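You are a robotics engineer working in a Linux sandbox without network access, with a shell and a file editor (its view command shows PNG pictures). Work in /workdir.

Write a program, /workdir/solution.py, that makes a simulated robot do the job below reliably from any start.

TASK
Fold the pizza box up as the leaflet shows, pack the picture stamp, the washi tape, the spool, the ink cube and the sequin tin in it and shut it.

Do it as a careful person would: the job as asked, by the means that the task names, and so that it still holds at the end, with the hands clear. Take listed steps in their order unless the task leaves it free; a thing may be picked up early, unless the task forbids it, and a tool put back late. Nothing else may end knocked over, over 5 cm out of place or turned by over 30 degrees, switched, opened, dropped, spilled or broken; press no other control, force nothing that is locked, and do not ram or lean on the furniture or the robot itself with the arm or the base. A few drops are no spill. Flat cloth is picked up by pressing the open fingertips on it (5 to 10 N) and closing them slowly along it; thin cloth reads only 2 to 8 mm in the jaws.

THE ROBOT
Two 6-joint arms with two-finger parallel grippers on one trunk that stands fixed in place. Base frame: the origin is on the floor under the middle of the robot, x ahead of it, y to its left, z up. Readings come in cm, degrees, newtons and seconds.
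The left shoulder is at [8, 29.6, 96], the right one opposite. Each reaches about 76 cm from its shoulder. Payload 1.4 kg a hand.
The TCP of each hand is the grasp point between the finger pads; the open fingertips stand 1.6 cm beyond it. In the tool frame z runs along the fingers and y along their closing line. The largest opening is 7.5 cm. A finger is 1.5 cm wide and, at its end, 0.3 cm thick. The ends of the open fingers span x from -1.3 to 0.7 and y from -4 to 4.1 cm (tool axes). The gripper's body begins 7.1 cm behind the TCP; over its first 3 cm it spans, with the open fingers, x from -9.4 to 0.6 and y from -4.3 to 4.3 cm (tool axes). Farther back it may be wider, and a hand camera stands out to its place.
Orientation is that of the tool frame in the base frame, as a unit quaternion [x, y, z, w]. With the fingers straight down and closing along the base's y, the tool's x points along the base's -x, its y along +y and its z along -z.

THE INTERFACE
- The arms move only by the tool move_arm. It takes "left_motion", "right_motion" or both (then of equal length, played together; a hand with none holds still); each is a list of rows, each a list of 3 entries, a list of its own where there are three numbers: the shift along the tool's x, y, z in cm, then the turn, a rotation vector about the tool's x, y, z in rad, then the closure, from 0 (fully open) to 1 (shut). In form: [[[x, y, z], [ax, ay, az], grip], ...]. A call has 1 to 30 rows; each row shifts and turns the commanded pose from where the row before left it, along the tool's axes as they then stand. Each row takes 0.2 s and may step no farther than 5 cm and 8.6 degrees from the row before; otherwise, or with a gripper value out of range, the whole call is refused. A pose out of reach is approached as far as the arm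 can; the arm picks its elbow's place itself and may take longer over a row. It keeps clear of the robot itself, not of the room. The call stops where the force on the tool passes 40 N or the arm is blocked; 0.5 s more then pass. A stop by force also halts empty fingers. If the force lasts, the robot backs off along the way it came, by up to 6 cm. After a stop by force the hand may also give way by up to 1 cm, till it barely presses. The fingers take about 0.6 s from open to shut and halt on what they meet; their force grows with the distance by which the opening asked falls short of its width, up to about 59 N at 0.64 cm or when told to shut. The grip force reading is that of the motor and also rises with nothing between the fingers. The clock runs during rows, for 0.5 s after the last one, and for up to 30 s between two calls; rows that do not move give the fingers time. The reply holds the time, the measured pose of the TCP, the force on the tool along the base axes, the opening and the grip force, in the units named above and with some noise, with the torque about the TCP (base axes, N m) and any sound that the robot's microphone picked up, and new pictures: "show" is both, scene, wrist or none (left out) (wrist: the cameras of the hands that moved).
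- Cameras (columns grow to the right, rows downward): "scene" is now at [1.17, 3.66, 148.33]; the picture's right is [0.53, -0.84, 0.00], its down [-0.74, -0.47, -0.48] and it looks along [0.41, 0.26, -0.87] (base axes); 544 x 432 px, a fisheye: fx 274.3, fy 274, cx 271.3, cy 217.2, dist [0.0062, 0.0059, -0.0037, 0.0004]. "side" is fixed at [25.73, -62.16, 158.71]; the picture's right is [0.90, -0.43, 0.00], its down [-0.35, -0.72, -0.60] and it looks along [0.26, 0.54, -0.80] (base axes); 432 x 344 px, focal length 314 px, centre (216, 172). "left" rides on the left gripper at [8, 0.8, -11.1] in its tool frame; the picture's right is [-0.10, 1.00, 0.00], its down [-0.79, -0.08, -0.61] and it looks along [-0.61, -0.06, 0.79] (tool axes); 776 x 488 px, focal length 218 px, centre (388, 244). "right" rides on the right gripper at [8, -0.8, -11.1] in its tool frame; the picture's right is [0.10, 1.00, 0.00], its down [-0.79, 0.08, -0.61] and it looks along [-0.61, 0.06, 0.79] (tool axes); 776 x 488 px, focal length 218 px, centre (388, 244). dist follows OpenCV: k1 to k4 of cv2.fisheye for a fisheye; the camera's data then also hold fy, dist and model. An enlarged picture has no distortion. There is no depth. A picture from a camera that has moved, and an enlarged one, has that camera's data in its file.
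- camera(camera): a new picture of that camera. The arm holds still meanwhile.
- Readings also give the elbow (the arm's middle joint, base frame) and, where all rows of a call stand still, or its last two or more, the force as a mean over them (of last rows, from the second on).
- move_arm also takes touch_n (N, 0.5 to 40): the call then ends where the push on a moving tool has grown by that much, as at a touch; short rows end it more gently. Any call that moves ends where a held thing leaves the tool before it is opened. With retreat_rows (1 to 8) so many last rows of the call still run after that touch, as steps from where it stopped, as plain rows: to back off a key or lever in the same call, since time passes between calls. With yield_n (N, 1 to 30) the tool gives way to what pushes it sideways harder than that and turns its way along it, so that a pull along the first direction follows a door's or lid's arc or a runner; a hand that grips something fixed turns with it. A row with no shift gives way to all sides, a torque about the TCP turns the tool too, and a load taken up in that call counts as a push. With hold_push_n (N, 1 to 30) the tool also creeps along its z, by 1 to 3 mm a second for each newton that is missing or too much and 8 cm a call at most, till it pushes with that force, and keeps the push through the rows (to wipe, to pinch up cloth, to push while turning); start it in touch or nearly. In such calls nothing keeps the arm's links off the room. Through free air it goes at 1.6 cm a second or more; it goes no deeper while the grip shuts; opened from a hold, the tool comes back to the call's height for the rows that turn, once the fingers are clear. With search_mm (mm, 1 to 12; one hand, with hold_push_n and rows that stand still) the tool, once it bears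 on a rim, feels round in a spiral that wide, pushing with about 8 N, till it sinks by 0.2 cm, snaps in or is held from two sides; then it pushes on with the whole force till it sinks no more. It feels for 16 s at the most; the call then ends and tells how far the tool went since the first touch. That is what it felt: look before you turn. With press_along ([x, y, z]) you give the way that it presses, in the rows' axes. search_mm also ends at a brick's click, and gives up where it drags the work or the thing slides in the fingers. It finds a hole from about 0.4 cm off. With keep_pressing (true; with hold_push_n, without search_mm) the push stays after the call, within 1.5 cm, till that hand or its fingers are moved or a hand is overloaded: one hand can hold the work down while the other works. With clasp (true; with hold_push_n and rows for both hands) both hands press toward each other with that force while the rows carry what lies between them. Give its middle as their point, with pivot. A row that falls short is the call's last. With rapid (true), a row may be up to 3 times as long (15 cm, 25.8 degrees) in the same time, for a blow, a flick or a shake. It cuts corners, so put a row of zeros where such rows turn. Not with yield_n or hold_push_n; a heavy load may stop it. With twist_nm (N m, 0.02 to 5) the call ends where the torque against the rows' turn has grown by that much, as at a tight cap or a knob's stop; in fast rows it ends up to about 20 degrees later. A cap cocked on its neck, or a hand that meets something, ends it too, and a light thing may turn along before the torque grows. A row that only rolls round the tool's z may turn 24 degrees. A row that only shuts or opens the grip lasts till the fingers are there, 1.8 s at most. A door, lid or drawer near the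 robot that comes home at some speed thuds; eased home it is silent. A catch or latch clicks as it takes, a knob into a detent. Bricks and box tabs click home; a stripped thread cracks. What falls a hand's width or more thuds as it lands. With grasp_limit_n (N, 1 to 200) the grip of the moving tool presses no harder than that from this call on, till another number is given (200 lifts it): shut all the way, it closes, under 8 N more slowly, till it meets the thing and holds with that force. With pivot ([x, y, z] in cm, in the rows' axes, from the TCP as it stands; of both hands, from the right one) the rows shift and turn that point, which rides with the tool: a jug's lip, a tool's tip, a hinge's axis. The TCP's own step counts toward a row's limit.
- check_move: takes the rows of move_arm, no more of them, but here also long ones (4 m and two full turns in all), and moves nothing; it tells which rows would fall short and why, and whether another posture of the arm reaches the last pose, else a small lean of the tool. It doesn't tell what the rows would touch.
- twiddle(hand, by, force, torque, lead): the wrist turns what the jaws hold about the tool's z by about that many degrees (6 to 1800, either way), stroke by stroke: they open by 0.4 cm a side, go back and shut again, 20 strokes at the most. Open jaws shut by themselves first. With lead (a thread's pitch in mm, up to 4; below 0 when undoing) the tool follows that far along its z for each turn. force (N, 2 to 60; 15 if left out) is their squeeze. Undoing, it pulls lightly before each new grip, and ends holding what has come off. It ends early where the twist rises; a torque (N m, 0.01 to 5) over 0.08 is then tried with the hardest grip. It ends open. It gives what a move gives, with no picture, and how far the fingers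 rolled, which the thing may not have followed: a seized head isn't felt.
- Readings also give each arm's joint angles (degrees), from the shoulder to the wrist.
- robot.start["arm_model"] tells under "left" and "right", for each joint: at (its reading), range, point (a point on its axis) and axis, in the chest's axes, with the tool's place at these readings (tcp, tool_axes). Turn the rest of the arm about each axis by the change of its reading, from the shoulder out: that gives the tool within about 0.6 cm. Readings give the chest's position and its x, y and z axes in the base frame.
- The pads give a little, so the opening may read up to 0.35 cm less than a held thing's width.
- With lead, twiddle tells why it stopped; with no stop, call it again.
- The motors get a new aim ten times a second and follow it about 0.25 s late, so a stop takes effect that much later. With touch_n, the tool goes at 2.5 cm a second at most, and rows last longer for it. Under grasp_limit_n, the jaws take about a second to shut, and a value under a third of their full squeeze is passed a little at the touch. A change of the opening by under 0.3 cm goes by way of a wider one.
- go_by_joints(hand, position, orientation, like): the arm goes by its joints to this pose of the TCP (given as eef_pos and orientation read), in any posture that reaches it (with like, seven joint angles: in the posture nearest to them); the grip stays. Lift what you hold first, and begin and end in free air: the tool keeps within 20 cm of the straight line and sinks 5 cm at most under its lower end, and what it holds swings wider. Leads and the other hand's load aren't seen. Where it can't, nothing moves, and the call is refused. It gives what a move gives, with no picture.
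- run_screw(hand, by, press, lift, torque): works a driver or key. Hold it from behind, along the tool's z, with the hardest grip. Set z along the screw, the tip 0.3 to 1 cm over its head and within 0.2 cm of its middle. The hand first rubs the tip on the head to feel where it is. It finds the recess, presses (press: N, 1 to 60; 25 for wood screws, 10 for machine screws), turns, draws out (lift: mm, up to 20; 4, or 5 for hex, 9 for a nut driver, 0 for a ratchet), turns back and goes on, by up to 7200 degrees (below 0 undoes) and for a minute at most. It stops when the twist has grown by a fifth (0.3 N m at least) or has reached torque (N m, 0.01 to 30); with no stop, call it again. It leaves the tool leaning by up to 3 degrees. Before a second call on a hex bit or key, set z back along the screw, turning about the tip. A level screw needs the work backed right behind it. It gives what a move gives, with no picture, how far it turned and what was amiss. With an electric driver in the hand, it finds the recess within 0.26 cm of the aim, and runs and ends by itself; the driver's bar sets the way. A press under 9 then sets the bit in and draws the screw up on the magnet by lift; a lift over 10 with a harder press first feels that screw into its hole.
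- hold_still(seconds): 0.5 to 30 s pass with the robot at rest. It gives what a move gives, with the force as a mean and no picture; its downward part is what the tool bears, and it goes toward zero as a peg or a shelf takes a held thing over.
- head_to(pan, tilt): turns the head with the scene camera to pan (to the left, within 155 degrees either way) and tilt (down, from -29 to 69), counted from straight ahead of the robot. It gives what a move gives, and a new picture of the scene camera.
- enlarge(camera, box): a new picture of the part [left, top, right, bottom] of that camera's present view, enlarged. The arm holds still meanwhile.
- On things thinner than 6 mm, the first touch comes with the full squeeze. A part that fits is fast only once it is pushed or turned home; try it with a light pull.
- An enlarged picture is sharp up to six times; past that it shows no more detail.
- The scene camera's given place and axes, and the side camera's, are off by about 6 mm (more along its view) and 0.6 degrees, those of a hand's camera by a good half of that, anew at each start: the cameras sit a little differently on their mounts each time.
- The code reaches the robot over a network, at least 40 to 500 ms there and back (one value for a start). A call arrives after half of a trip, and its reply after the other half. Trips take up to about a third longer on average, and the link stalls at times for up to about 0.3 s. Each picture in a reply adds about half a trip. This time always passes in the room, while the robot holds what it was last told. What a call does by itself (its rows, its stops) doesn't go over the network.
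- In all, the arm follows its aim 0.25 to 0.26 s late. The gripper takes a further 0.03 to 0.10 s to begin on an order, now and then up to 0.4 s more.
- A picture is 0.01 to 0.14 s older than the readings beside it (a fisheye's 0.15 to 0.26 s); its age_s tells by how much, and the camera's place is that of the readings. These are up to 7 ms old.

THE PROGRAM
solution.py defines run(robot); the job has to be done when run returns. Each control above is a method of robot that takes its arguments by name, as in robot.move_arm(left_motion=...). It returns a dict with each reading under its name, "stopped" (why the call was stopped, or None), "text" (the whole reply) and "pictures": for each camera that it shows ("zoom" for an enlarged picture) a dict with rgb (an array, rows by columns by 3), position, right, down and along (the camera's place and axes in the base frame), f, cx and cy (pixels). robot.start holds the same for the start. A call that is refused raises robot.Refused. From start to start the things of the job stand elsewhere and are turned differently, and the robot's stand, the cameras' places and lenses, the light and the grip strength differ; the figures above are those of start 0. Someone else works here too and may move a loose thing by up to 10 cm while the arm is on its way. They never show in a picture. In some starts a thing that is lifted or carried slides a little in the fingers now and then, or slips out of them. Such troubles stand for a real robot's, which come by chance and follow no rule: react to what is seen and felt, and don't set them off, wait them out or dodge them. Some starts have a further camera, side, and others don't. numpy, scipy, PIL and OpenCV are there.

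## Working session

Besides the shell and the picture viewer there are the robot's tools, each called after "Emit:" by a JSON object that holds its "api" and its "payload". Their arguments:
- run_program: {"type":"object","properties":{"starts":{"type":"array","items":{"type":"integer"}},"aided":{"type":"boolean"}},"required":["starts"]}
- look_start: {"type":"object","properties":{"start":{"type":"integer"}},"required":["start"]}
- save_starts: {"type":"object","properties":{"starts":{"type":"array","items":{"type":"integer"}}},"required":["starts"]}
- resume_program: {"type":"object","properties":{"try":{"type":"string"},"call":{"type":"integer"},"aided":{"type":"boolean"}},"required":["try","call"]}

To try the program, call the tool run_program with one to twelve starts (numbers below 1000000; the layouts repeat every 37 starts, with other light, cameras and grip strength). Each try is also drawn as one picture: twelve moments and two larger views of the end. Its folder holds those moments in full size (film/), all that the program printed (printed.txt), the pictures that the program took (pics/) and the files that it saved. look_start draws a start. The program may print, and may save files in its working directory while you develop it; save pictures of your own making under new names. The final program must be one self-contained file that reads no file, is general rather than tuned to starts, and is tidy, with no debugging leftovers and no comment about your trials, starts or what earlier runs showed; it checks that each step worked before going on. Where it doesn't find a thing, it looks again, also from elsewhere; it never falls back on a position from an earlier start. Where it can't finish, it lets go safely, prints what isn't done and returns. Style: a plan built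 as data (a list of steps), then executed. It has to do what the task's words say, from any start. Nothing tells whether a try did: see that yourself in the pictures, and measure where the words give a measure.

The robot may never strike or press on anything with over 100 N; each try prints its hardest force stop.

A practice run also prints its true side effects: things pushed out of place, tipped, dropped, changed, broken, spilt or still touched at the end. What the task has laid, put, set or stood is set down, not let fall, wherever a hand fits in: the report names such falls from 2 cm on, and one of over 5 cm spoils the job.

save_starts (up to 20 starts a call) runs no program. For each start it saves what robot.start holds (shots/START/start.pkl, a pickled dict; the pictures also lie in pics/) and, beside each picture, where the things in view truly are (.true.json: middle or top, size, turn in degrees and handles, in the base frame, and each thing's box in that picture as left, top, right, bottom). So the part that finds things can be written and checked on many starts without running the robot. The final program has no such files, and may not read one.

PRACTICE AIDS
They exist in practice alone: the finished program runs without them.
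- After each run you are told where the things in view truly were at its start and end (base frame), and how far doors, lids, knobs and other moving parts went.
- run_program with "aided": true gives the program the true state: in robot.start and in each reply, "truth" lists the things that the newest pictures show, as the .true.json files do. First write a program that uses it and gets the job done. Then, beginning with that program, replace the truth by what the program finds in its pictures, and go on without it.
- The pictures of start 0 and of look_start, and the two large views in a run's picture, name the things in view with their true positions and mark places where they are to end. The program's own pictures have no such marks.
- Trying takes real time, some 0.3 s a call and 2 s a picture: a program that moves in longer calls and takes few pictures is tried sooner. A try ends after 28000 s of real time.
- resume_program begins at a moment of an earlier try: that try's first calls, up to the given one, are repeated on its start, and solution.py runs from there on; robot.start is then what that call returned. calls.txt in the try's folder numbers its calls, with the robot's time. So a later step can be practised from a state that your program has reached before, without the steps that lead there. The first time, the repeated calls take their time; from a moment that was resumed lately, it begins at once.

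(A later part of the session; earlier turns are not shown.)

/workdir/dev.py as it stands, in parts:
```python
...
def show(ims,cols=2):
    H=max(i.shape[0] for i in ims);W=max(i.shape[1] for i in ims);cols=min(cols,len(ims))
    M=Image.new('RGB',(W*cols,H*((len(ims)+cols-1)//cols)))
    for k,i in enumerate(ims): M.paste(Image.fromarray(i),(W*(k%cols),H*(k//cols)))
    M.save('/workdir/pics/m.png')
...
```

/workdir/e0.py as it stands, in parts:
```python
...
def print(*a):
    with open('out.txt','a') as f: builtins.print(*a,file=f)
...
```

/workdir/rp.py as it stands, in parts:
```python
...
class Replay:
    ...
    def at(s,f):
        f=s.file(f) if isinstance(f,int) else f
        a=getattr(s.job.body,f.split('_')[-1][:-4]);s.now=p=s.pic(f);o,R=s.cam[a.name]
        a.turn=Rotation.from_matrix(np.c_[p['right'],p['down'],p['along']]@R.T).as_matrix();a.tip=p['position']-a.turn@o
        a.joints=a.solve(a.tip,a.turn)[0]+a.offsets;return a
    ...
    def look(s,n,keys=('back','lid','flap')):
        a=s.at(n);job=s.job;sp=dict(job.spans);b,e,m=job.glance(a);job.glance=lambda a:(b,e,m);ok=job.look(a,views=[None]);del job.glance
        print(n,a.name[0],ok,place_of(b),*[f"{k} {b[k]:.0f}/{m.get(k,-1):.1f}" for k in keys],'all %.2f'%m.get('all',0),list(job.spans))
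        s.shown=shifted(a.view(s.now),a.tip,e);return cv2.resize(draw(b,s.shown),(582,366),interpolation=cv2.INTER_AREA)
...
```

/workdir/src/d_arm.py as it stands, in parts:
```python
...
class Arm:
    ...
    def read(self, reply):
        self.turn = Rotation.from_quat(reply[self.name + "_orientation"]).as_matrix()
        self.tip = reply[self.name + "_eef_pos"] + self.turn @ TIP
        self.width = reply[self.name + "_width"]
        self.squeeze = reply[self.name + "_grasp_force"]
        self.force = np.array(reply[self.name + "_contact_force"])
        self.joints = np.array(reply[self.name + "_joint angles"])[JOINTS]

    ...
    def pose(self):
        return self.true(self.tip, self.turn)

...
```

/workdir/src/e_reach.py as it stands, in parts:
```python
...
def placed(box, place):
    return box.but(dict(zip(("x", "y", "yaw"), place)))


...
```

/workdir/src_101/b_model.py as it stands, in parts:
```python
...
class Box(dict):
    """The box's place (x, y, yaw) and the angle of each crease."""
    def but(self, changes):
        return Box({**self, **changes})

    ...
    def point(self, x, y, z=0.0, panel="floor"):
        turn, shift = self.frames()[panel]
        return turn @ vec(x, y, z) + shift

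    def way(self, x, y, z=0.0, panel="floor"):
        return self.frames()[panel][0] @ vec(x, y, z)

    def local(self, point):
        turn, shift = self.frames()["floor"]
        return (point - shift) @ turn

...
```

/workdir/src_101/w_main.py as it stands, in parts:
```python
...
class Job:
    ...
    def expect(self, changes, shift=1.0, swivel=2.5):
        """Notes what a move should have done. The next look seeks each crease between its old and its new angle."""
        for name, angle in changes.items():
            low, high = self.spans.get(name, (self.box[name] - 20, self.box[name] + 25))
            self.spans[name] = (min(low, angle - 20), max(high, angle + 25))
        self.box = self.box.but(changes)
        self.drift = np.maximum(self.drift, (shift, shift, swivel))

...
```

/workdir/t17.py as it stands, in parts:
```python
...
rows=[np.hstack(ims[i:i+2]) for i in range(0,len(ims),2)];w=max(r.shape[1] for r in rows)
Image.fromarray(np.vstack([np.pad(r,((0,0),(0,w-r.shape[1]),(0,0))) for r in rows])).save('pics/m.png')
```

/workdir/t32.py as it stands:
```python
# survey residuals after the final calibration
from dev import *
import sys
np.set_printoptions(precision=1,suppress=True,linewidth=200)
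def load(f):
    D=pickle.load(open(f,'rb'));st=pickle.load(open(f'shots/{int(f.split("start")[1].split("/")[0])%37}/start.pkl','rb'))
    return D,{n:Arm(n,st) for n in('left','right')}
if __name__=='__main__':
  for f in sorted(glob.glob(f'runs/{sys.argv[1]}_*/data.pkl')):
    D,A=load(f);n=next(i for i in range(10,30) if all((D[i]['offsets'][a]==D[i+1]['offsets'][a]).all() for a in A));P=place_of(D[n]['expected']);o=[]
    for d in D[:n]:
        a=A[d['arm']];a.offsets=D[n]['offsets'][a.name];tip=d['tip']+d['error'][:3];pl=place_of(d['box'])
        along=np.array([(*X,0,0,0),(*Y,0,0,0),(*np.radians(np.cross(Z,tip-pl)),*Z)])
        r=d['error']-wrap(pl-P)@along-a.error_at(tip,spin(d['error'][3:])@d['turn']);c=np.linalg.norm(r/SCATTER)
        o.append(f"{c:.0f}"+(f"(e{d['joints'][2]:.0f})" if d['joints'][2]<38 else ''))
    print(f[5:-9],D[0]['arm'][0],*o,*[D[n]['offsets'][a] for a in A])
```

```bash
cd /workdir && cat > t46.py <<'EOF'
from t32 import *
def kn(T): return {t['name'][10:]:t['now'] for t in T if 'now' in t}
for f in sorted(sum([glob.glob(f'runs/{a}/data.pkl') for a in sys.argv[1:]],[])):
    D,A=load(f);L=pickle.load(open(f[:-8]+'log.pkl','rb'));print(f)
    for i,d in enumerate(D):
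        e=d['expected']
        if e['back']==88 and e['lid']==84:
            p=D[i-1];b0=Box(p['box']);t0=[t for t in p['truth'] if t['name']=='pizza box'][0]
            h=d['arm'];r='left' if h=='right' else 'right';ks=list(range(p['call']-1,d['call']))
            for k in ks[:2]+ks[-3:-1]:
                R=L[k][0];K=kn(R['truth']);t=[t for t in R['truth'] if t['name']=='pizza box'][0]
                b=b0.but(dict(x=b0['x']+t['centre'][0]-t0['centre'][0],y=b0['y']+t['centre'][1]-t0['centre'][1]));o=[]
                for n in r,h:
                    a=A[n];a.offsets=p['offsets'][n];a.error=p['both'][n];a.read(R);tip,turn=a.pose()
                    F=sorted([b.local(tip+s*turn[:,1]*a.width/2)[1:] for s in(1,-1)],key=lambda q:q[0])
                    o+=[F[0]-(8.65,0),F[1]-(8.65,0),np.round([a.force@b.way(0,1),a.force[2]])] if n==r else [F[0]+(8.65,0),np.round([a.force@b.way(0,1),a.force[2]])]
                print(' ',i,f"{K.get('back wall',np.nan):.0f}+{K.get('lid',np.nan):.0f}f{K.get('lid flap',np.nan):.0f} y{b0.local(b.point(0,0))[1]:.1f} t{t['tilt']}",*o)
EOF
python3 t46.py '101_start2[689]' '101_start3[03]'
```

```text
runs/101_start26/data.pkl
  104 85+72f104 y-0.0 t0 [-5.6  8.4] [0.4 4. ] [1. 2.] [1.8 7.7] [-4.  1.]
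  104 86+80f109 y0.1 t0 [-5.8  7.4] [0.2 2.9] [2. 3.] [1.8 4.6] [-2.  2.]
  104 86+80f110 y-0.1 t0 [-5.7  7.2] [0.2 2.6] [3. 9.] [1.9 4.5] [-3.  1.]
  104 86+79f100 y-1.0 t0 [-5.4  7.2] [0.4 2.5] [1. 7.] [1. 5.] [ 5. -2.]
runs/101_start28/data.pkl
  91 85+72f104 y-0.0 t0 [-5.4  8.3] [0.6 3.9] [0. 2.] [1.8 7.4] [-4.  2.]
  91 86+81f109 y0.1 t0 [-5.6  7.1] [0.4 2.7] [2. 4.] [2.  4.3] [3. 0.]
  91 87+80f109 y0.1 t0 [-5.6  7. ] [0.4 2.5] [ 4. 10.] [2.  4.3] [-0.  3.]
  91 86+79f100 y-0.9 t0 [-5.1  7.2] [0.7 2.5] [1. 5.] [1.2 4.9] [ 4. -1.]
  99 85+72f106 y0.0 t0 [-5.8  8. ] [0.3 3.6] [1. 2.] [1.9 7.6] [-5.  1.]
  99 86+80f110 y0.1 t0 [-5.9  7.1] [0.2 2.6] [2. 3.] [2.1 4.7] [-1.  2.]
  99 86+80f111 y0.0 t0 [-5.8  6.9] [0.2 2.4] [ 4. 10.] [2.1 4.7] [-2.  0.]
  99 86+78f97 y-0.7 t0 [-5.6  7. ] [0.3 2.3] [1. 6.] [0.9 5.1] [ 5. -2.]
  107 85+73f105 y0.0 t0 [-5.7  8.1] [0.3 3.7] [1. 2.] [1.9 7.5] [-5.  1.]
  107 86+80f109 y0.1 t0 [-5.8  7.1] [0.2 2.7] [1. 3.] [1.9 4.6] [-2.  2.]
  107 87+83f111 y0.1 t0 [-5.9  6.7] [0.1 2.2] [3. 8.] [1.8 4.6] [-1.  1.]
  107 87+83f94 y-0.6 t0 [-5.6  6.6] [0.3 2.1] [1. 5.] [0.8 5.2] [ 4. -0.]
runs/101_start29/data.pkl
  103 85+73f103 y0.0 t0 [-5.9  7.8] [0.2 3.4] [0. 2.] [1.6 7.8] [-4.  0.]
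  103 86+80f106 y0.1 t0 [-5.9  6.9] [0.1 2.4] [1. 4.] [1.5 5.2] [-3.  2.]
  103 87+84f108 y0.0 t0 [-5.9  6.2] [0.  1.7] [4. 8.] [1.4 5.1] [-3. -0.]
  103 87+88f90 y-0.1 t0 [-5.9  5.9] [0.  1.4] [1. 4.] [-0.3  5.7] [ 1. -2.]
runs/101_start30/data.pkl
  103 85+74f103 y0.0 t0 [-5.8  7.9] [0.3 3.5] [0. 2.] [1.7 8. ] [-4.  2.]
  103 86+80f107 y0.0 t0 [-5.8  7. ] [0.2 2.5] [2. 5.] [1.7 5.6] [-2.  2.]
  103 86+80f107 y0.0 t0 [-5.8  6.9] [0.1 2.4] [4. 9.] [1.7 5.6] [-2.  0.]
  103 87+84f92 y0.0 t0 [-5.9  6.6] [0.1 2. ] [2. 4.] [-0.3  6.1] [ 2. -1.]
runs/101_start33/data.pkl
  105 85+73f103 y0.0 t0 [-5.5  8.3] [0.5 3.9] [1. 2.] [1.7 7.5] [-4.  0.]
  105 86+79f106 y0.1 t0 [-5.6  7.5] [0.4 3. ] [0. 3.] [1.7 4.8] [ 2. -0.]
  105 86+79f107 y0.0 t0 [-5.7  7.3] [0.3 2.8] [4. 8.] [1.8 4.7] [-2.  2.]
  105 86+78f96 y-0.7 t0 [-5.4  7.4] [0.5 2.7] [-0.  5.] [0.8 5.1] [ 5. -1.]
  113 85+73f103 y-0.0 t0 [-5.7  8.1] [0.3 3.7] [0. 1.] [1.7 8. ] [-4.  1.]
  113 86+80f107 y0.1 t0 [-5.9  7.1] [0.1 2.7] [2. 4.] [1.6 5.1] [-4.  2.]
  113 86+81f108 y0.1 t0 [-6.   6.9] [0.  2.5] [ 3. 11.] [1.6 5.1] [-3.  1.]
  113 87+83f92 y-0.2 t0 [-5.8  6.7] [0.1 2.2] [2. 2.] [-0.2  5.6] [ 3. -1.]
```

```bash
cd /workdir && awk '{printf "%s:%d%s ", $1,$2,substr($4,1,1)}' runs/103_start217/calls.txt | tail -c 1700; echo; python3 - -v <<'EOF'
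import sys
sys.argv.append('-v')
from rp import *
R=Replay('103_start217');print([a.offsets for a in R.job.body.arms])
F=R.F[-12:];T=[]
for f in F:
    a=R.at(f);print(f[-13:],a.joints,a.tip)
    i=cv2.resize(cv2.imread(f),(388,244),interpolation=cv2.INTER_AREA);cv2.putText(i,f.split('/')[-1][:-4],(5,230),0,.6,(0,255,255),2);T.append(i)
cv2.imwrite('pics/m.png',np.vstack([np.hstack(T[k:k+4]) for k in range(0,12,4)]))
EOF
```

```text
m 97:174c 98:175m 99:176m 100:178m 101:179m 102:181m 103:182m 104:183m 105:185m 106:187m 107:189m 108:191m 109:193m 110:195m 111:195c 112:196m 113:198m 114:200m 115:202m 116:205m 117:208m 118:209m 119:213h 120:215m 121:216m 122:216c 123:218m 124:218c 125:219m 126:221m 127:223m 128:225m 129:228m 130:229m 131:231m 132:235h 133:237m 134:239m 135:239c 136:240m 137:242m 138:244m 139:246m 140:249m 141:251m 142:253m 143:257h 144:259m 145:260m 146:260c 147:262m 148:262c 149:263m 150:265m 151:267m 152:269m 153:271m 154:273m 155:275m 156:279h 157:281m 158:282m 159:282c 160:284m 161:285m 162:287m 163:289m 164:292m 165:294m 166:296m 167:299h 168:302m 169:303m 170:303c 171:305m 172:306m 173:308m 174:311m 175:314m 176:316m 177:318m 178:321h 179:322m 180:323m 181:325m 182:326m 183:333m 184:336m 185:339m 186:340m 187:340c 188:350m 189:350c 190:352m 191:355m 192:357m 193:359m 194:359c 195:360m 196:362m 197:364m 198:366m 199:369m 200:370m 201:372m 202:376h 203:376m 204:377m 205:378m 206:379m 207:386m 208:390m 209:392m 210:394m 211:394c 212:404m 213:406m 214:406c 215:408m 216:410m 217:412m 218:413m 219:416m 220:417c 221:418m 222:419m 223:420m 224:421m 225:423m 226:425m 227:427m 228:429m 229:430m 230:430c 231:436m 232:437c 233:438m 234:439m 235:440m 236:441m 237:442m 238:443m 239:444m 240:445m 241:445m 242:447m 243:448m 244:450m 245:452m 246:454m 247:455m 248:455c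 249:466m 250:468m 251:468c 252:470m 253:472m 254:473m 255:475m 256:479m 257:479c 258:480m 259:481m 260:483m 261:485m 262:486m 263:487c 264:489m 265:490m 266:490c 267:495m 268:496c 269:500m 270:501m 271:501m 272:504m 273:506m 274:506c 275:508m 276:508c 277:512m 278:513m 279:515m 280:516m 281:517m 282:518m 283:519m 284:520m 285:521m 
012_right.png [14.8 53.5 50.7 75.9 89.9 18. ] [ 0.  -0.1 -0.2 -3.6  5.9 -0.4]
015_right.png [25.7 53.3 56.8 41.9 87.  54.8] [-0.  -0.  -0.2 -0.3  0.1  0.4]
018_right.png [ 34.7  36.  102.1  -6.3  91.5 -57. ] [ 0.4  0.  -0.6 -0.   0.6  0.5]
020_right.png [ 52.2  18.2 107.   49.1 118.2 -28.5] [ 0.2 -0.2 -0.2  0.  -0.  -0.1]
023_right.png [15.9 50.6 68.1 47.4 59.7 41.9] [ 0.1 -0.1  0.4 -0.7  0.5 -0.1]
026_right.png [ 31.2  64.7  41.3  59.4 117.2 -46.6] [-0.2 -0.2 -0.2  0.3 -0.7  0.1]
029_right.png [ 24.   35.2 103.2  -7.1  85.3  54.3] [ 0.2  0.2 -0.1 -0.5  0.2  0.3]
031_right.png [-12.6  18.2 106.7  49.5  58.9  26.1] [ 0.3 -0.   0.3  0.2 -0.3 -0.3]
034_right.png [ 31.   63.9  43.   58.2 117.3 -47. ] [-0.2 -0.1 -0.  -0.  -0.7  0.1]
/044_left.png [ 51.7  55.5  52.2  42.4  90.5 -18.4] [-0.2  0.1 -0.4  0.7  0.3 -0.3]
/047_left.png [42.  58.3 58.2 20.5 90.6  1.7] [-0.1  0.   0.1 -0.2 -1.  -0.1]
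/049_left.png [28.3 41.1 88.  45.  61.4 42.9] [ 0.1 -0.1  0.2  0.4 -0.5  0.1]
/052_left.png [ 57.1  53.4  65.1  54.  119.4 -41.6] [-0.  -0.1 -0.1 -0.1  0.1 -0.2]
/055_left.png [ 51.8  33.5 107.7  -3.4  87.3  58. ] [-0.1 -0.  -0.2  0.4 -0.4  0. ]
/058_left.png [ 66.5  67.3  43.7  26.2  93.3 -54.4] [ 0.   0.1 -0.4 -0.4  0.2 -0.1]
/061_left.png [23.6 35.3 82.8 58.4 61.3 37.5] [ 0.1 -0.   0.3  0.1 -0.4  0.3]
/064_left.png [ 45.4  21.6 127.2 -11.1  94.5 -52.9] [ 0.   0.1  0.  -0.5  0.2 -0.2]
/067_left.png [58.5 66.6 45.1 25.4 88.3 59. ] [-0.1  0.  -0.3  0.3 -0.6  0.2]

[array([ 1.4,  0.6, -0.2,  0.3, -0.7, -2.2]), array([-2. ,  1.5, -0.1,  5.5,  1.4,  1.7])]
252_right.png [ 40.1  15.1 123.7  24.1  94.9 -60.4] [ 36.1 -11.6  82.2]
259_right.png [ 22.1  55.7  60.2  53.   74.6 -77.3] [54.4 -9.6 79.8]
269_right.png [ 21.   57.7  56.5  55.   73.  -78.5] [55.2 -9.8 79.7]
272_right.png [16.9 57.9 57.1 57.3 88.5 97.2] [55.4 -9.9 79.9]
288_right.png [17.3 57.8 58.8 55.8 88.5 97.5] [55.1 -9.6 79.3]
292_right.png [ 42.1  13.5 126.7  21.3  96.2 -58.4] [ 35.2 -11.3  82.1]
298_right.png [ 22.7  55.5  61.   52.   74.2 -76.7] [54.1 -8.9 79.6]
304_right.png [ 21.8  57.1  57.   54.3  73.5 -77.5] [55.1 -9.2 80.1]
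307_right.png [ 28.   54.7  64.5  52.5  90.8 -70.2] [ 52.3 -10.4  79. ]
310_right.png [26.8 34.8 82.1 55.2 90.6 -1.4] [ 42.6 -11.8  86. ]
316_right.png [ 28.3  60.1  53.8  57.5  88.8 -71.3] [53.7 -8.5 79.1]
318_right.png [ 26.1  56.1  61.3  54.2  90.2 -71.7] [ 53.5 -11.4  79.3]
```

View /workdir/runs/103_start217/film.png

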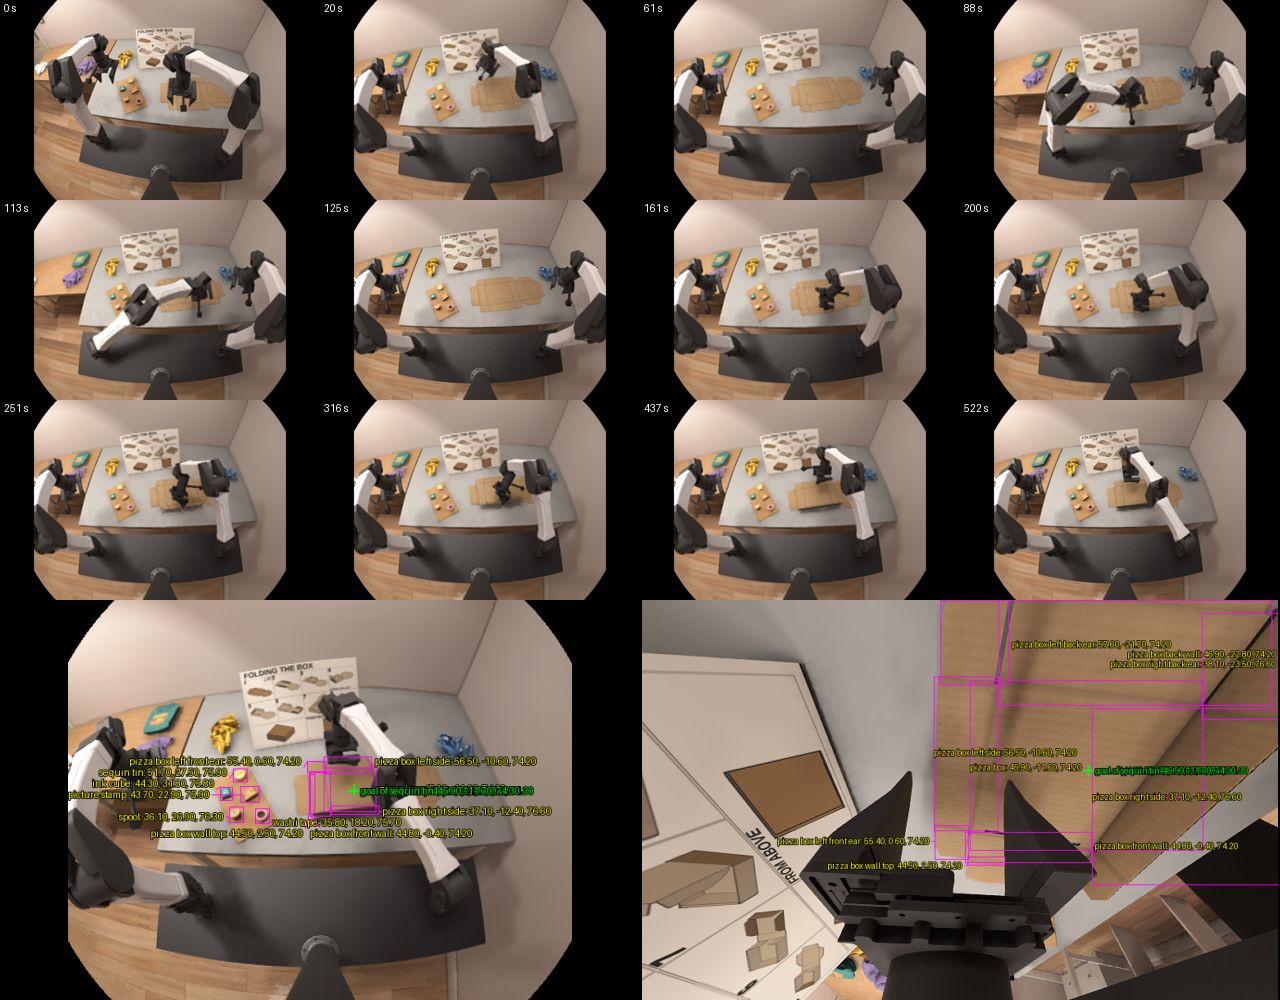

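```bash
cd /workdir && cat > t47.py <<'EOF'
from rp import *
R=Replay('103_start217');j=R.job;I=[];a=j.body.right
print([int(os.path.basename(f).split('_')[0]) for f in R.F[-20:]])
j.box=placed(j.box.but({'right side':60}),(45.5,-12,185));j.drift=(2,2,5)
for f in R.F[-15:]:
    n=int(os.path.basename(f).split('_')[0]);j.expect({'right side':70,'left side':10});j.doubt=(.7,.7,.7,3,3,2);j.drift=(.5,.5,1) if I else (2,2,5)
    a.error*=0;I.append(cv2.resize(R.look(n,('right side','left side')),(388,244),interpolation=cv2.INTER_AREA));print('        ',a.error,a.pose()[0])
show(I[-12:],4)
EOF
python3 t47.py | paste -s -d' \n' | cut -c1-230
```

```text
[176, 178, 191, 203, 222, 224, 230, 249, 252, 259, 269, 272, 288, 292, 298, 304, 307, 310, 316, 318] 224 r True [ 47.9 -14.  184.7] right side 41/0.7 left side -2/1.0 all 0.85 []
         [-0.3  0.2  0.2 -0.4  1.3  0. ] [ 48.2 -13.8  81.1] 230 r True [ 46.5 -14.  185. ] right side 36/0.7 left side 0/1.0 all 0.83 []
         [ 2.6 -0.1 -0.   0.1  0.3 -1.6] [ 35.7 -14.9  78.8] 249 r True [ 45.7 -13.9 185.2] right side 78/1.0 left side 1/1.0 all 0.94 []
         [ 1.6 -0.1  0.1 -0.1  0.1 -1. ] [ 39.5 -14.1  81.4] 252 r True [ 45.2 -13.8 185.3] right side 81/1.0 left side -1/1.0 all 0.94 []
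         [ 1.1 -0.1 -0.2  0.2  0.8 -0.8] [ 35.6 -14.9  81.1] 259 r True [ 44.3 -13.7 185.6] right side 75/0.9 left side -1/1.0 all 0.92 []
         [ 1.7 -0.2  0.  -0.1  0.4 -0.8] [ 53.8 -13.   78.5] 269 r True [ 43.8 -13.7 185.7] right side 72/1.0 left side 2/1.0 all 0.95 []
         [ 0.9 -0.1  0.1 -0.1  0.  -0.3] [ 53.8 -13.   78.5] 272 r True [ 43.5 -13.7 185.8] right side 75/1.0 left side 1/1.0 all 0.96 []
         [ 0.7  0.   0.4 -0.   0.3 -0.1] [ 54.  -12.8  78.8] 288 r True [ 43.5 -13.5 185.9] right side 75/1.0 left side 2/1.0 all 0.95 []
         [-0.1 -0.3  0.3  0.1  0.3 -0.3] [ 52.9 -12.8  78.2] 292 r True [ 43.6 -13.3 185.6] right side 59/0.4 left side -1/1.0 all 0.76 ['right side']
         [-0.1 -0.5 -0.4  0.6  0.4  0.4] [ 33.6 -15.   80.8] 298 r True [ 43.2 -13.3 185.7] right side 63/1.0 left side -1/1.0 all 0.95 []
         [ 0.7  0.1  0.  -0.3  0.1 -0.1] [ 52.6 -12.   78.3] 304 r True [ 40.3 -15.1 183.7] right side 79/1.0 left side 18/1.0 all 0.91 []
         [-0.1 -0.7  2.1  1.9 -3.  -0.6] [ 52.8 -13.   80.7] 307 r True [ 41.3 -14.4 184.2] right side 71/1.0 left side -4/0.8 all 0.88 []
         [-2.1 -1.4 -0.2  0.3  2.2 -0.2] [ 48.1 -15.   78. ] 310 r True [ 42.2 -14.  184.2] right side 74/0.8 left side 0/0.8 all 0.88 []
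         [-1.6 -0.9  0.1 -0.5 -0.  -0.1] [ 39.  -15.4  85.6] 316 r True [ 41.9 -14.2 184. ] right side 78/1.0 left side -13/1.0 all 0.95 []
         [ 0.6  0.5  1.7  2.4 -2.3  0.2] [ 52.3 -11.4  79.6] 318 r True [ 42.6 -13.7 184.3] right side 72/1.0 left side -2/0.8 all 0.91 []
         [-1.4 -0.9 -0.1 -0.1  0.7  0.2] [ 49.9 -15.6  78.3]
```

View /workdir/pics/m.png

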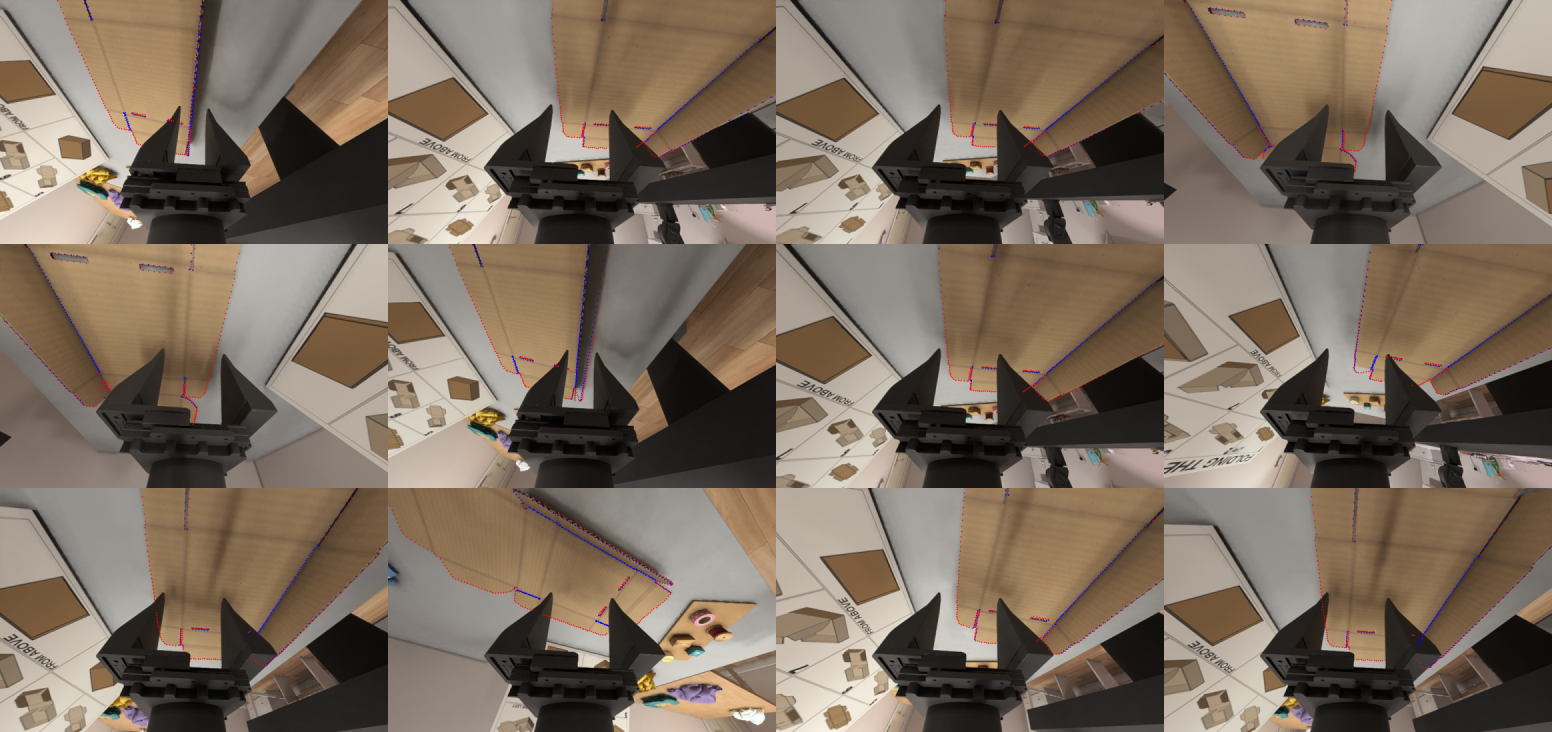

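```bash
cd /workdir && wc -l src/*.py && cat src/w_main.py
```

```text
    84 src/a_geom.py
   130 src/b_model.py
   178 src/c_fit.py
   298 src/d_arm.py
   297 src/e_reach.py
   502 src/f_fold.py
   128 src/g_find.py
   215 src/g_pack.py
   241 src/h_lid.py
   290 src/w_main.py
    23 src/x_dbg.py
  2386 total
# The job.

FINGERTIPS = [300, 165, 476, 275]
PARKED = {name: (vec(32, 42 * s, 97), hand_turn(20 * s, 20, 20 * s), WIDEST) for name, s in (("left", 1), ("right", -1))}


class Job:
    """What is known of the table, the box and the goods, and the work on them."""

    def __init__(self, robot):
        self.robot, self.body = robot, Body(robot)
        self.box = self.room = self.resting = self.taken = None
        self.drift, self.doubt, self.spans = (2, 2, 4), (0.7, 0.7, 0.6, 3, 3, 2), {}
        self.parked = set()
        self.goods, self.packed = {}, {}

    def overview(self, pan=0):
        self.let_go()
        return self.robot.head_to(pan=pan, tilt=62)["pictures"]["scene"]

    def close_up(self, point):
        scene = self.overview()
        u, v = np.clip(project(scene, point), 85, np.array(scene["rgb"].shape[1::-1]) - 85).astype(int).tolist()
        return self.robot.enlarge(camera="scene", box=[u - 80, v - 80, u + 80, v + 80])["pictures"]["zoom"]

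    def picture(self, arm):
        pic = arm.view(self.robot.camera(camera=arm.name)["pictures"][arm.name])
        return shifted(pic, arm.tip, arm.error_at(*arm.pose()))

    def in_box(self, point):
        return abs(self.box.local(point)[:2]).max() < 8

    def ground(self, point):
        return TABLE + CARD if self.in_box(point) else BOARD_TOP if self.room.off_board(point) < 0.3 else TABLE

    def survey(self):
        """Finds the blank and the table's edges from above, and then lets each hand find its own errors."""
        found = next(filter(None, (find_layout(self.overview(pan)) for pan in (0, -20, 20))), None)
        if not found:
            raise Trouble("the flat box or the goods board is not to be seen")
        self.box, self.room = found
        rough, sightings = place_of(self.box), []
        for arm in sorted(self.body.arms, key=lambda arm: np.linalg.norm(arm.pivots[0] - self.box.point(0, 4))):
            self.park(self.other(arm))
            pics = []
            for aside in (20, 0, -20, 45, -45):
                self.go(arm, arm.pointing(self.box.point(0, 4), aside))
                pics.append(self.robot.enlarge(camera=arm.name, box=FINGERTIPS)["pictures"]["zoom"])
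                arm.mount = find_mount(arm, pics) if len(pics) > 2 else None
                if arm.mount is not None:
                    break
            else:
                raise Trouble(f"the {arm.name} camera does not show the fingertips")
            for pose in (None, *self.room.viewpoints(arm, self.box, 8)):
                if pose:
                    self.go(arm, pose)
                self.drift = (0.7, 0.7, 1.5) if pose else (2, 2, 4)
                if self.look(arm, views=[None]) if pose else self.look(arm):
                    sightings.append((arm, arm.pose(), arm.error_at(*arm.pose()), place_of(self.box)))
                    self.box = placed(self.box, calibrate(self.body.arms, sightings, rough))
        self.doubt = (0.2, 0.2, 0.2, 0.7, 0.7, 0.35)

    def expect(self, changes, shift=1.0, swivel=2.5):
        """Notes what a move should have done. The next look seeks each crease between its old and its new angle."""
        for name, angle in changes.items():
            low, high = self.spans.get(name, (self.box[name] - 20, self.box[name] + 25))
            self.spans[name] = (min(low, angle - 20), max(high, angle + 25))
        self.box = self.box.but(changes)
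        self.drift = np.maximum(self.drift, (shift, shift, swivel))

    def glance(self, arm):
        """Fits the box to a new picture of a hand's camera: the box, the hand's error and how well they match."""
        pic = arm.view(self.robot.camera(camera=arm.name)["pictures"][arm.name])
        loose = {**dict(zip(("x", "y", "yaw"), self.drift)), **{name: 15 if name in self.spans else 1.5 for name in CREASES}}
        error = arm.error_at(*arm.pose()) - 0.4 * arm.error
        fit = Fit(Sight(pic, self.box, self.room), self.box, arm.tip, error, self.doubt, loose)
        found = fit.solve(self.spans)
        if found[2].get("all", 0) < 0.65:
            fit.roam(5, 15)
            found = max(found, fit.solve(self.spans), key=lambda option: option[2].get("all", 0) + 0.05 * (option is found))
        return found

    def look(self, arm, views=(None, 0, 45, -45)):
        """Measures the box with a hand's camera; from farther off and from other sides if it does not show well."""
        back = None
        for aside in views:
            if aside is not None:
                back = back or (*arm.true(*arm.command[:2]), arm.command[2])
                self.park(self.other(arm))
                doubted = np.mean([MIDDLES[NAMES.index(name)] for name in self.spans or ["floor"]], 0)
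                self.go(arm, (*arm.pointing(self.box.point(*0.7 * doubted[:2]), aside)[:2], back[2]))
            box, error, match = self.glance(arm)
            if match.get("all", 0) > 0.55:
                break
            if len(views) == 1:
                return False
        else:
            raise Trouble("the box does not look as it should")
        self.box, arm.error = box, arm.error + error - arm.error_at(*arm.pose())
        self.drift = (0.2, 0.2, 0.4)
        self.spans = {name: span for name, span in self.spans.items() if match.get(name, 0) < 0.5}
        if back:
            self.go(arm, back)
        return True

    def in_room(self, pose):
        """Where a pose given for a box at the origin lies now."""
        spins, tips = spread(place_of(self.box)[None], pose[0][None])
        return tips[0, 0], spins[0] @ pose[1], pose[2]

    def other(self, arm):
        return self.body.arms[arm is self.body.left]

    def go(self, arm, pose):
        """Brings an arm to a pose, over everything that stands on the table."""
        self.unsteady(arm)
        self.parked.discard(arm)
        height = max(TABLE + 7, self.box.carry(MARK_AT, MARK_PANEL)[:, 2].max() + 2 if self.box else 0)
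        tip, turn = arm.pose()
        if np.linalg.norm((pose[0] - tip)[:2]) < 4 and np.linalg.norm(unspin(turn.T @ pose[1])) < 8:
            height = pose[0][2]
        if not (self.body.travel(arm, pose, height) or self.body.travel(arm, pose, height)):
            raise Blocked(f"the {arm.name} arm could not get to its place")

    def park(self, arm):
        if arm not in self.parked:
            self.go(arm, PARKED[arm.name])
            self.parked.add(arm)

    def steady(self, arm, rest):
        """Has an arm press the box to the table, or keep out of the way if there is no rest for it."""
        if rest is None:
            self.park(arm)
        elif not self.resting or self.resting[:2] != (arm, rest.key):
            worker = self.other(arm)
            if hand_gap([self.in_room(pose) for pose in rest.poses], (worker.tip, worker.turn, 0)) < 8:
                self.park(worker)
            self.go(arm, self.in_room(rest.poses[0]))
            self.look(arm)
            tip, turn, width = self.in_room(rest.poses[1])
            if rest.key[0] == "press":
                self.body.move(arm, (tip + 0.7 * Z, turn, width), (tip + 0.15 * Z, turn, width),
                               *(arm.pressing((tip, turn, width), -force * Z) for force in (5, 10)), pace=1.5)
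                self.body.hold_down(arm, 12)
            else:
                self.body.move(arm, self.in_room(rest.poses[0]), (tip, turn, width), *[(tip, turn, 0)] * 4, pace=1.5,
                               grasp_limit_n=200)
            self.resting = (arm, rest.key, (tip, turn, width))

    def unsteady(self, arm, height=4.3):
        """Takes an arm off the box, if it steadies it."""
        if self.resting and self.resting[0] is arm:
            _, key, (tip, turn, width) = self.resting
            self.resting = None
            if key[0] == "press":
                self.body.move(arm, (tip + 0.7 * Z, turn, width), pace=1)
            else:
                self.body.move(arm, *[(tip, turn, width)] * 3, (tip + height * Z, turn, width), pace=1)

    def let_go(self):
        for arm in self.body.arms:
            self.park(arm)

    def shift_box(self, arm, way, goal):
        self.park(self.other(arm))
        self.go(arm, self.in_room(way.poses[0]))
        self.look(arm)
        move, start = self.body.move, place_of(self.box)
        over, on = map(self.in_room, way.poses)
        if way.key[0] == "press":
            step = (goal - start) * (1, 1, 0)
            goal = start + step
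            pushed = [arm.pressing((on[0] + share * (step + 1.6 * unit(step)), *on[1:]), -Z * 11)
                      for share in (0, 0, 0.25, 0.5, 0.75, 1, 1)]
            move(arm, over, (on[0] + 0.5 * Z, *on[1:]))
            move(arm, *pushed, (on[0] + step + 0.5 * Z, *on[1:]), pace=1.0)
            self.box = placed(self.box, goal)
        else:
            move(arm, over, on, (*on[:2], 0), grasp_limit_n=200)
            path = []
            for share in np.linspace(0, 1, 7):
                self.box = placed(self.box, start + share * wrap(goal - start))
                path.append((*self.in_room(way.poses[1])[:2], 0))
            move(arm, *path, pace=1.5, swing=5)
            move(arm, *[self.in_room(way.poses[1])] * 2)
        move(arm, self.in_room(way.poses[0]))
        self.expect({}, 1.5, 4)

    def ready(self, tasks, later):
        """One of the tasks with an arm, a way and a rest for it.

        The box is moved first if none can be reached, or if it has crept too near the table's edge.
        Where no place suits, the arms may go a little nearer to their limits.
        """
        arms, room = self.body.arms, self.room
        for moves_left in range(5, -1, -1):
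            origin, here = placed(self.box, (0, 0, 0)), place_of(self.box)
            wanted, needed = [task.ways(origin) for task in tasks], tasks[0].next_ways(origin)
            choices = ((task, room.choose(arms, ways, here, self.resting)) for task, ways in zip(tasks, wanted))
            choice = next(((task, *choice) for task, choice in choices if choice), None)
            if choice and room.footing(here[None])[0] > 4.5 and (not needed or room.choose(arms, needed, here)):
                return choice
            coming = [task.ways(origin) for task in later]
            found = moves_left and (room.better_place(arms, self.box, wanted, needed, coming)
                                    or needed and not choice and room.better_place(arms, self.box, wanted, None, coming))
            if found:
                self.shift_box(*found)
            elif choice:
                return choice
            elif room.slack > 6:
                break
            room.slack += 4 * (not found or moves_left == 2)
        raise Trouble(f"the {tasks[0].name} cannot be reached")

    def work(self, tasks, later):
        """Does the tasks of one step in whichever order suits. A way that turns out to be blocked is given up."""
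        tasks, blocks = [task for task in tasks if not task.done(self)], 0
        while tasks:
            try:
                task, arm, way, rest = self.ready(tasks, later)
                others = [other for other in tasks if other is not task]
                self.finish(task, arm, way, rest, others or later)
                tasks, self.room.barred, self.room.slack = others, set(), 0
            except Blocked:
                blocks += 1
                if blocks > 10:
                    raise
                self.room.barred.add(self.taken)
                self.let_go()
                self.expect({})

    def take(self, task, arm, way, rest):
        self.taken = arm, way.key, rest and rest.key
        task.approach(self, arm, way, rest)

    def finish(self, task, arm, way, rest, later):
        """Attempts a task until it is seen to be done."""
        self.take(task, arm, way, rest)
        for _ in range(task.attempts):
            if task.done(self):
                return
            _, arm, way, rest = self.ready([task], later)
            if (arm, way.key, rest and rest.key) != self.taken or self.far_from(arm, way) or rest and not self.resting:
                self.take(task, arm, way, rest)
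            stops = self.body.stops
            task.attempt(self, arm, way.key)
            if self.body.stops > stops:
                self.unsteady(self.other(arm))
            task.check(self, arm, way)
        if not task.done(self):
            raise Trouble(f"the {task.name} did not come right in {task.attempts} attempts")

    def far_from(self, arm, way):
        return np.linalg.norm(self.in_room(way.poses[0])[0] - arm.tip) > 4


def make_plan():
    """The steps in the leaflet's order: what each is called, and its tasks."""
    packing = [Pack(good) for good in GOODS]
    return [
        ("stand the sides up", [Fold(f"{hand} side", 5.13, 62, 140) for hand in ("right", "left")]),
        ("crease the sides", [PressSide(f"{hand} side") for hand in ("right", "left")]),
        ("turn the ears in", [TurnEar(f"{hand} {end} ear", *angles)
                              for end, *angles in (("back", 85, 163), ("front", 82, 157)) for hand in ("right", "left")]),
        ("raise the front wall", [RaiseFront()]),
        ("roll the inner wall into its slots", [RollIn()]),
        ("stand the wings up", [Fold(f"{hand} wing", 4.28, 87, 163, (-2, 0, 2)) for hand in ("right", "left")]),
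        ("stand the flap up", [Fold("flap", 4.18, 51, 83, (-3, 0, 3), 3)]),
        ("pack the goods", packing),
        ("set right any that have shifted", packing),
        ("raise the back wall", [LiftLid()]),
        ("shut the lid", [ShutLid()]),
        ("press the tabs home", [PressRidge()]),
    ]


def run(robot):
    job, plan = Job(robot), make_plan()
    finished = 0
    try:
        job.survey()
        for task in dict.fromkeys(task for _, tasks in plan for task in tasks):
            task.prepare(job)
        for title, tasks in plan:
            job.work(tasks, next((later for _, later in plan[finished:] if later is not tasks), []))
            finished += 1
            print("done:", title)
    except (Trouble, robot.Refused) as trouble:
        print(f"stopped, as {trouble}; not done:", ", ".join(title for title, _ in plan[finished:]))
    job.let_go()
```

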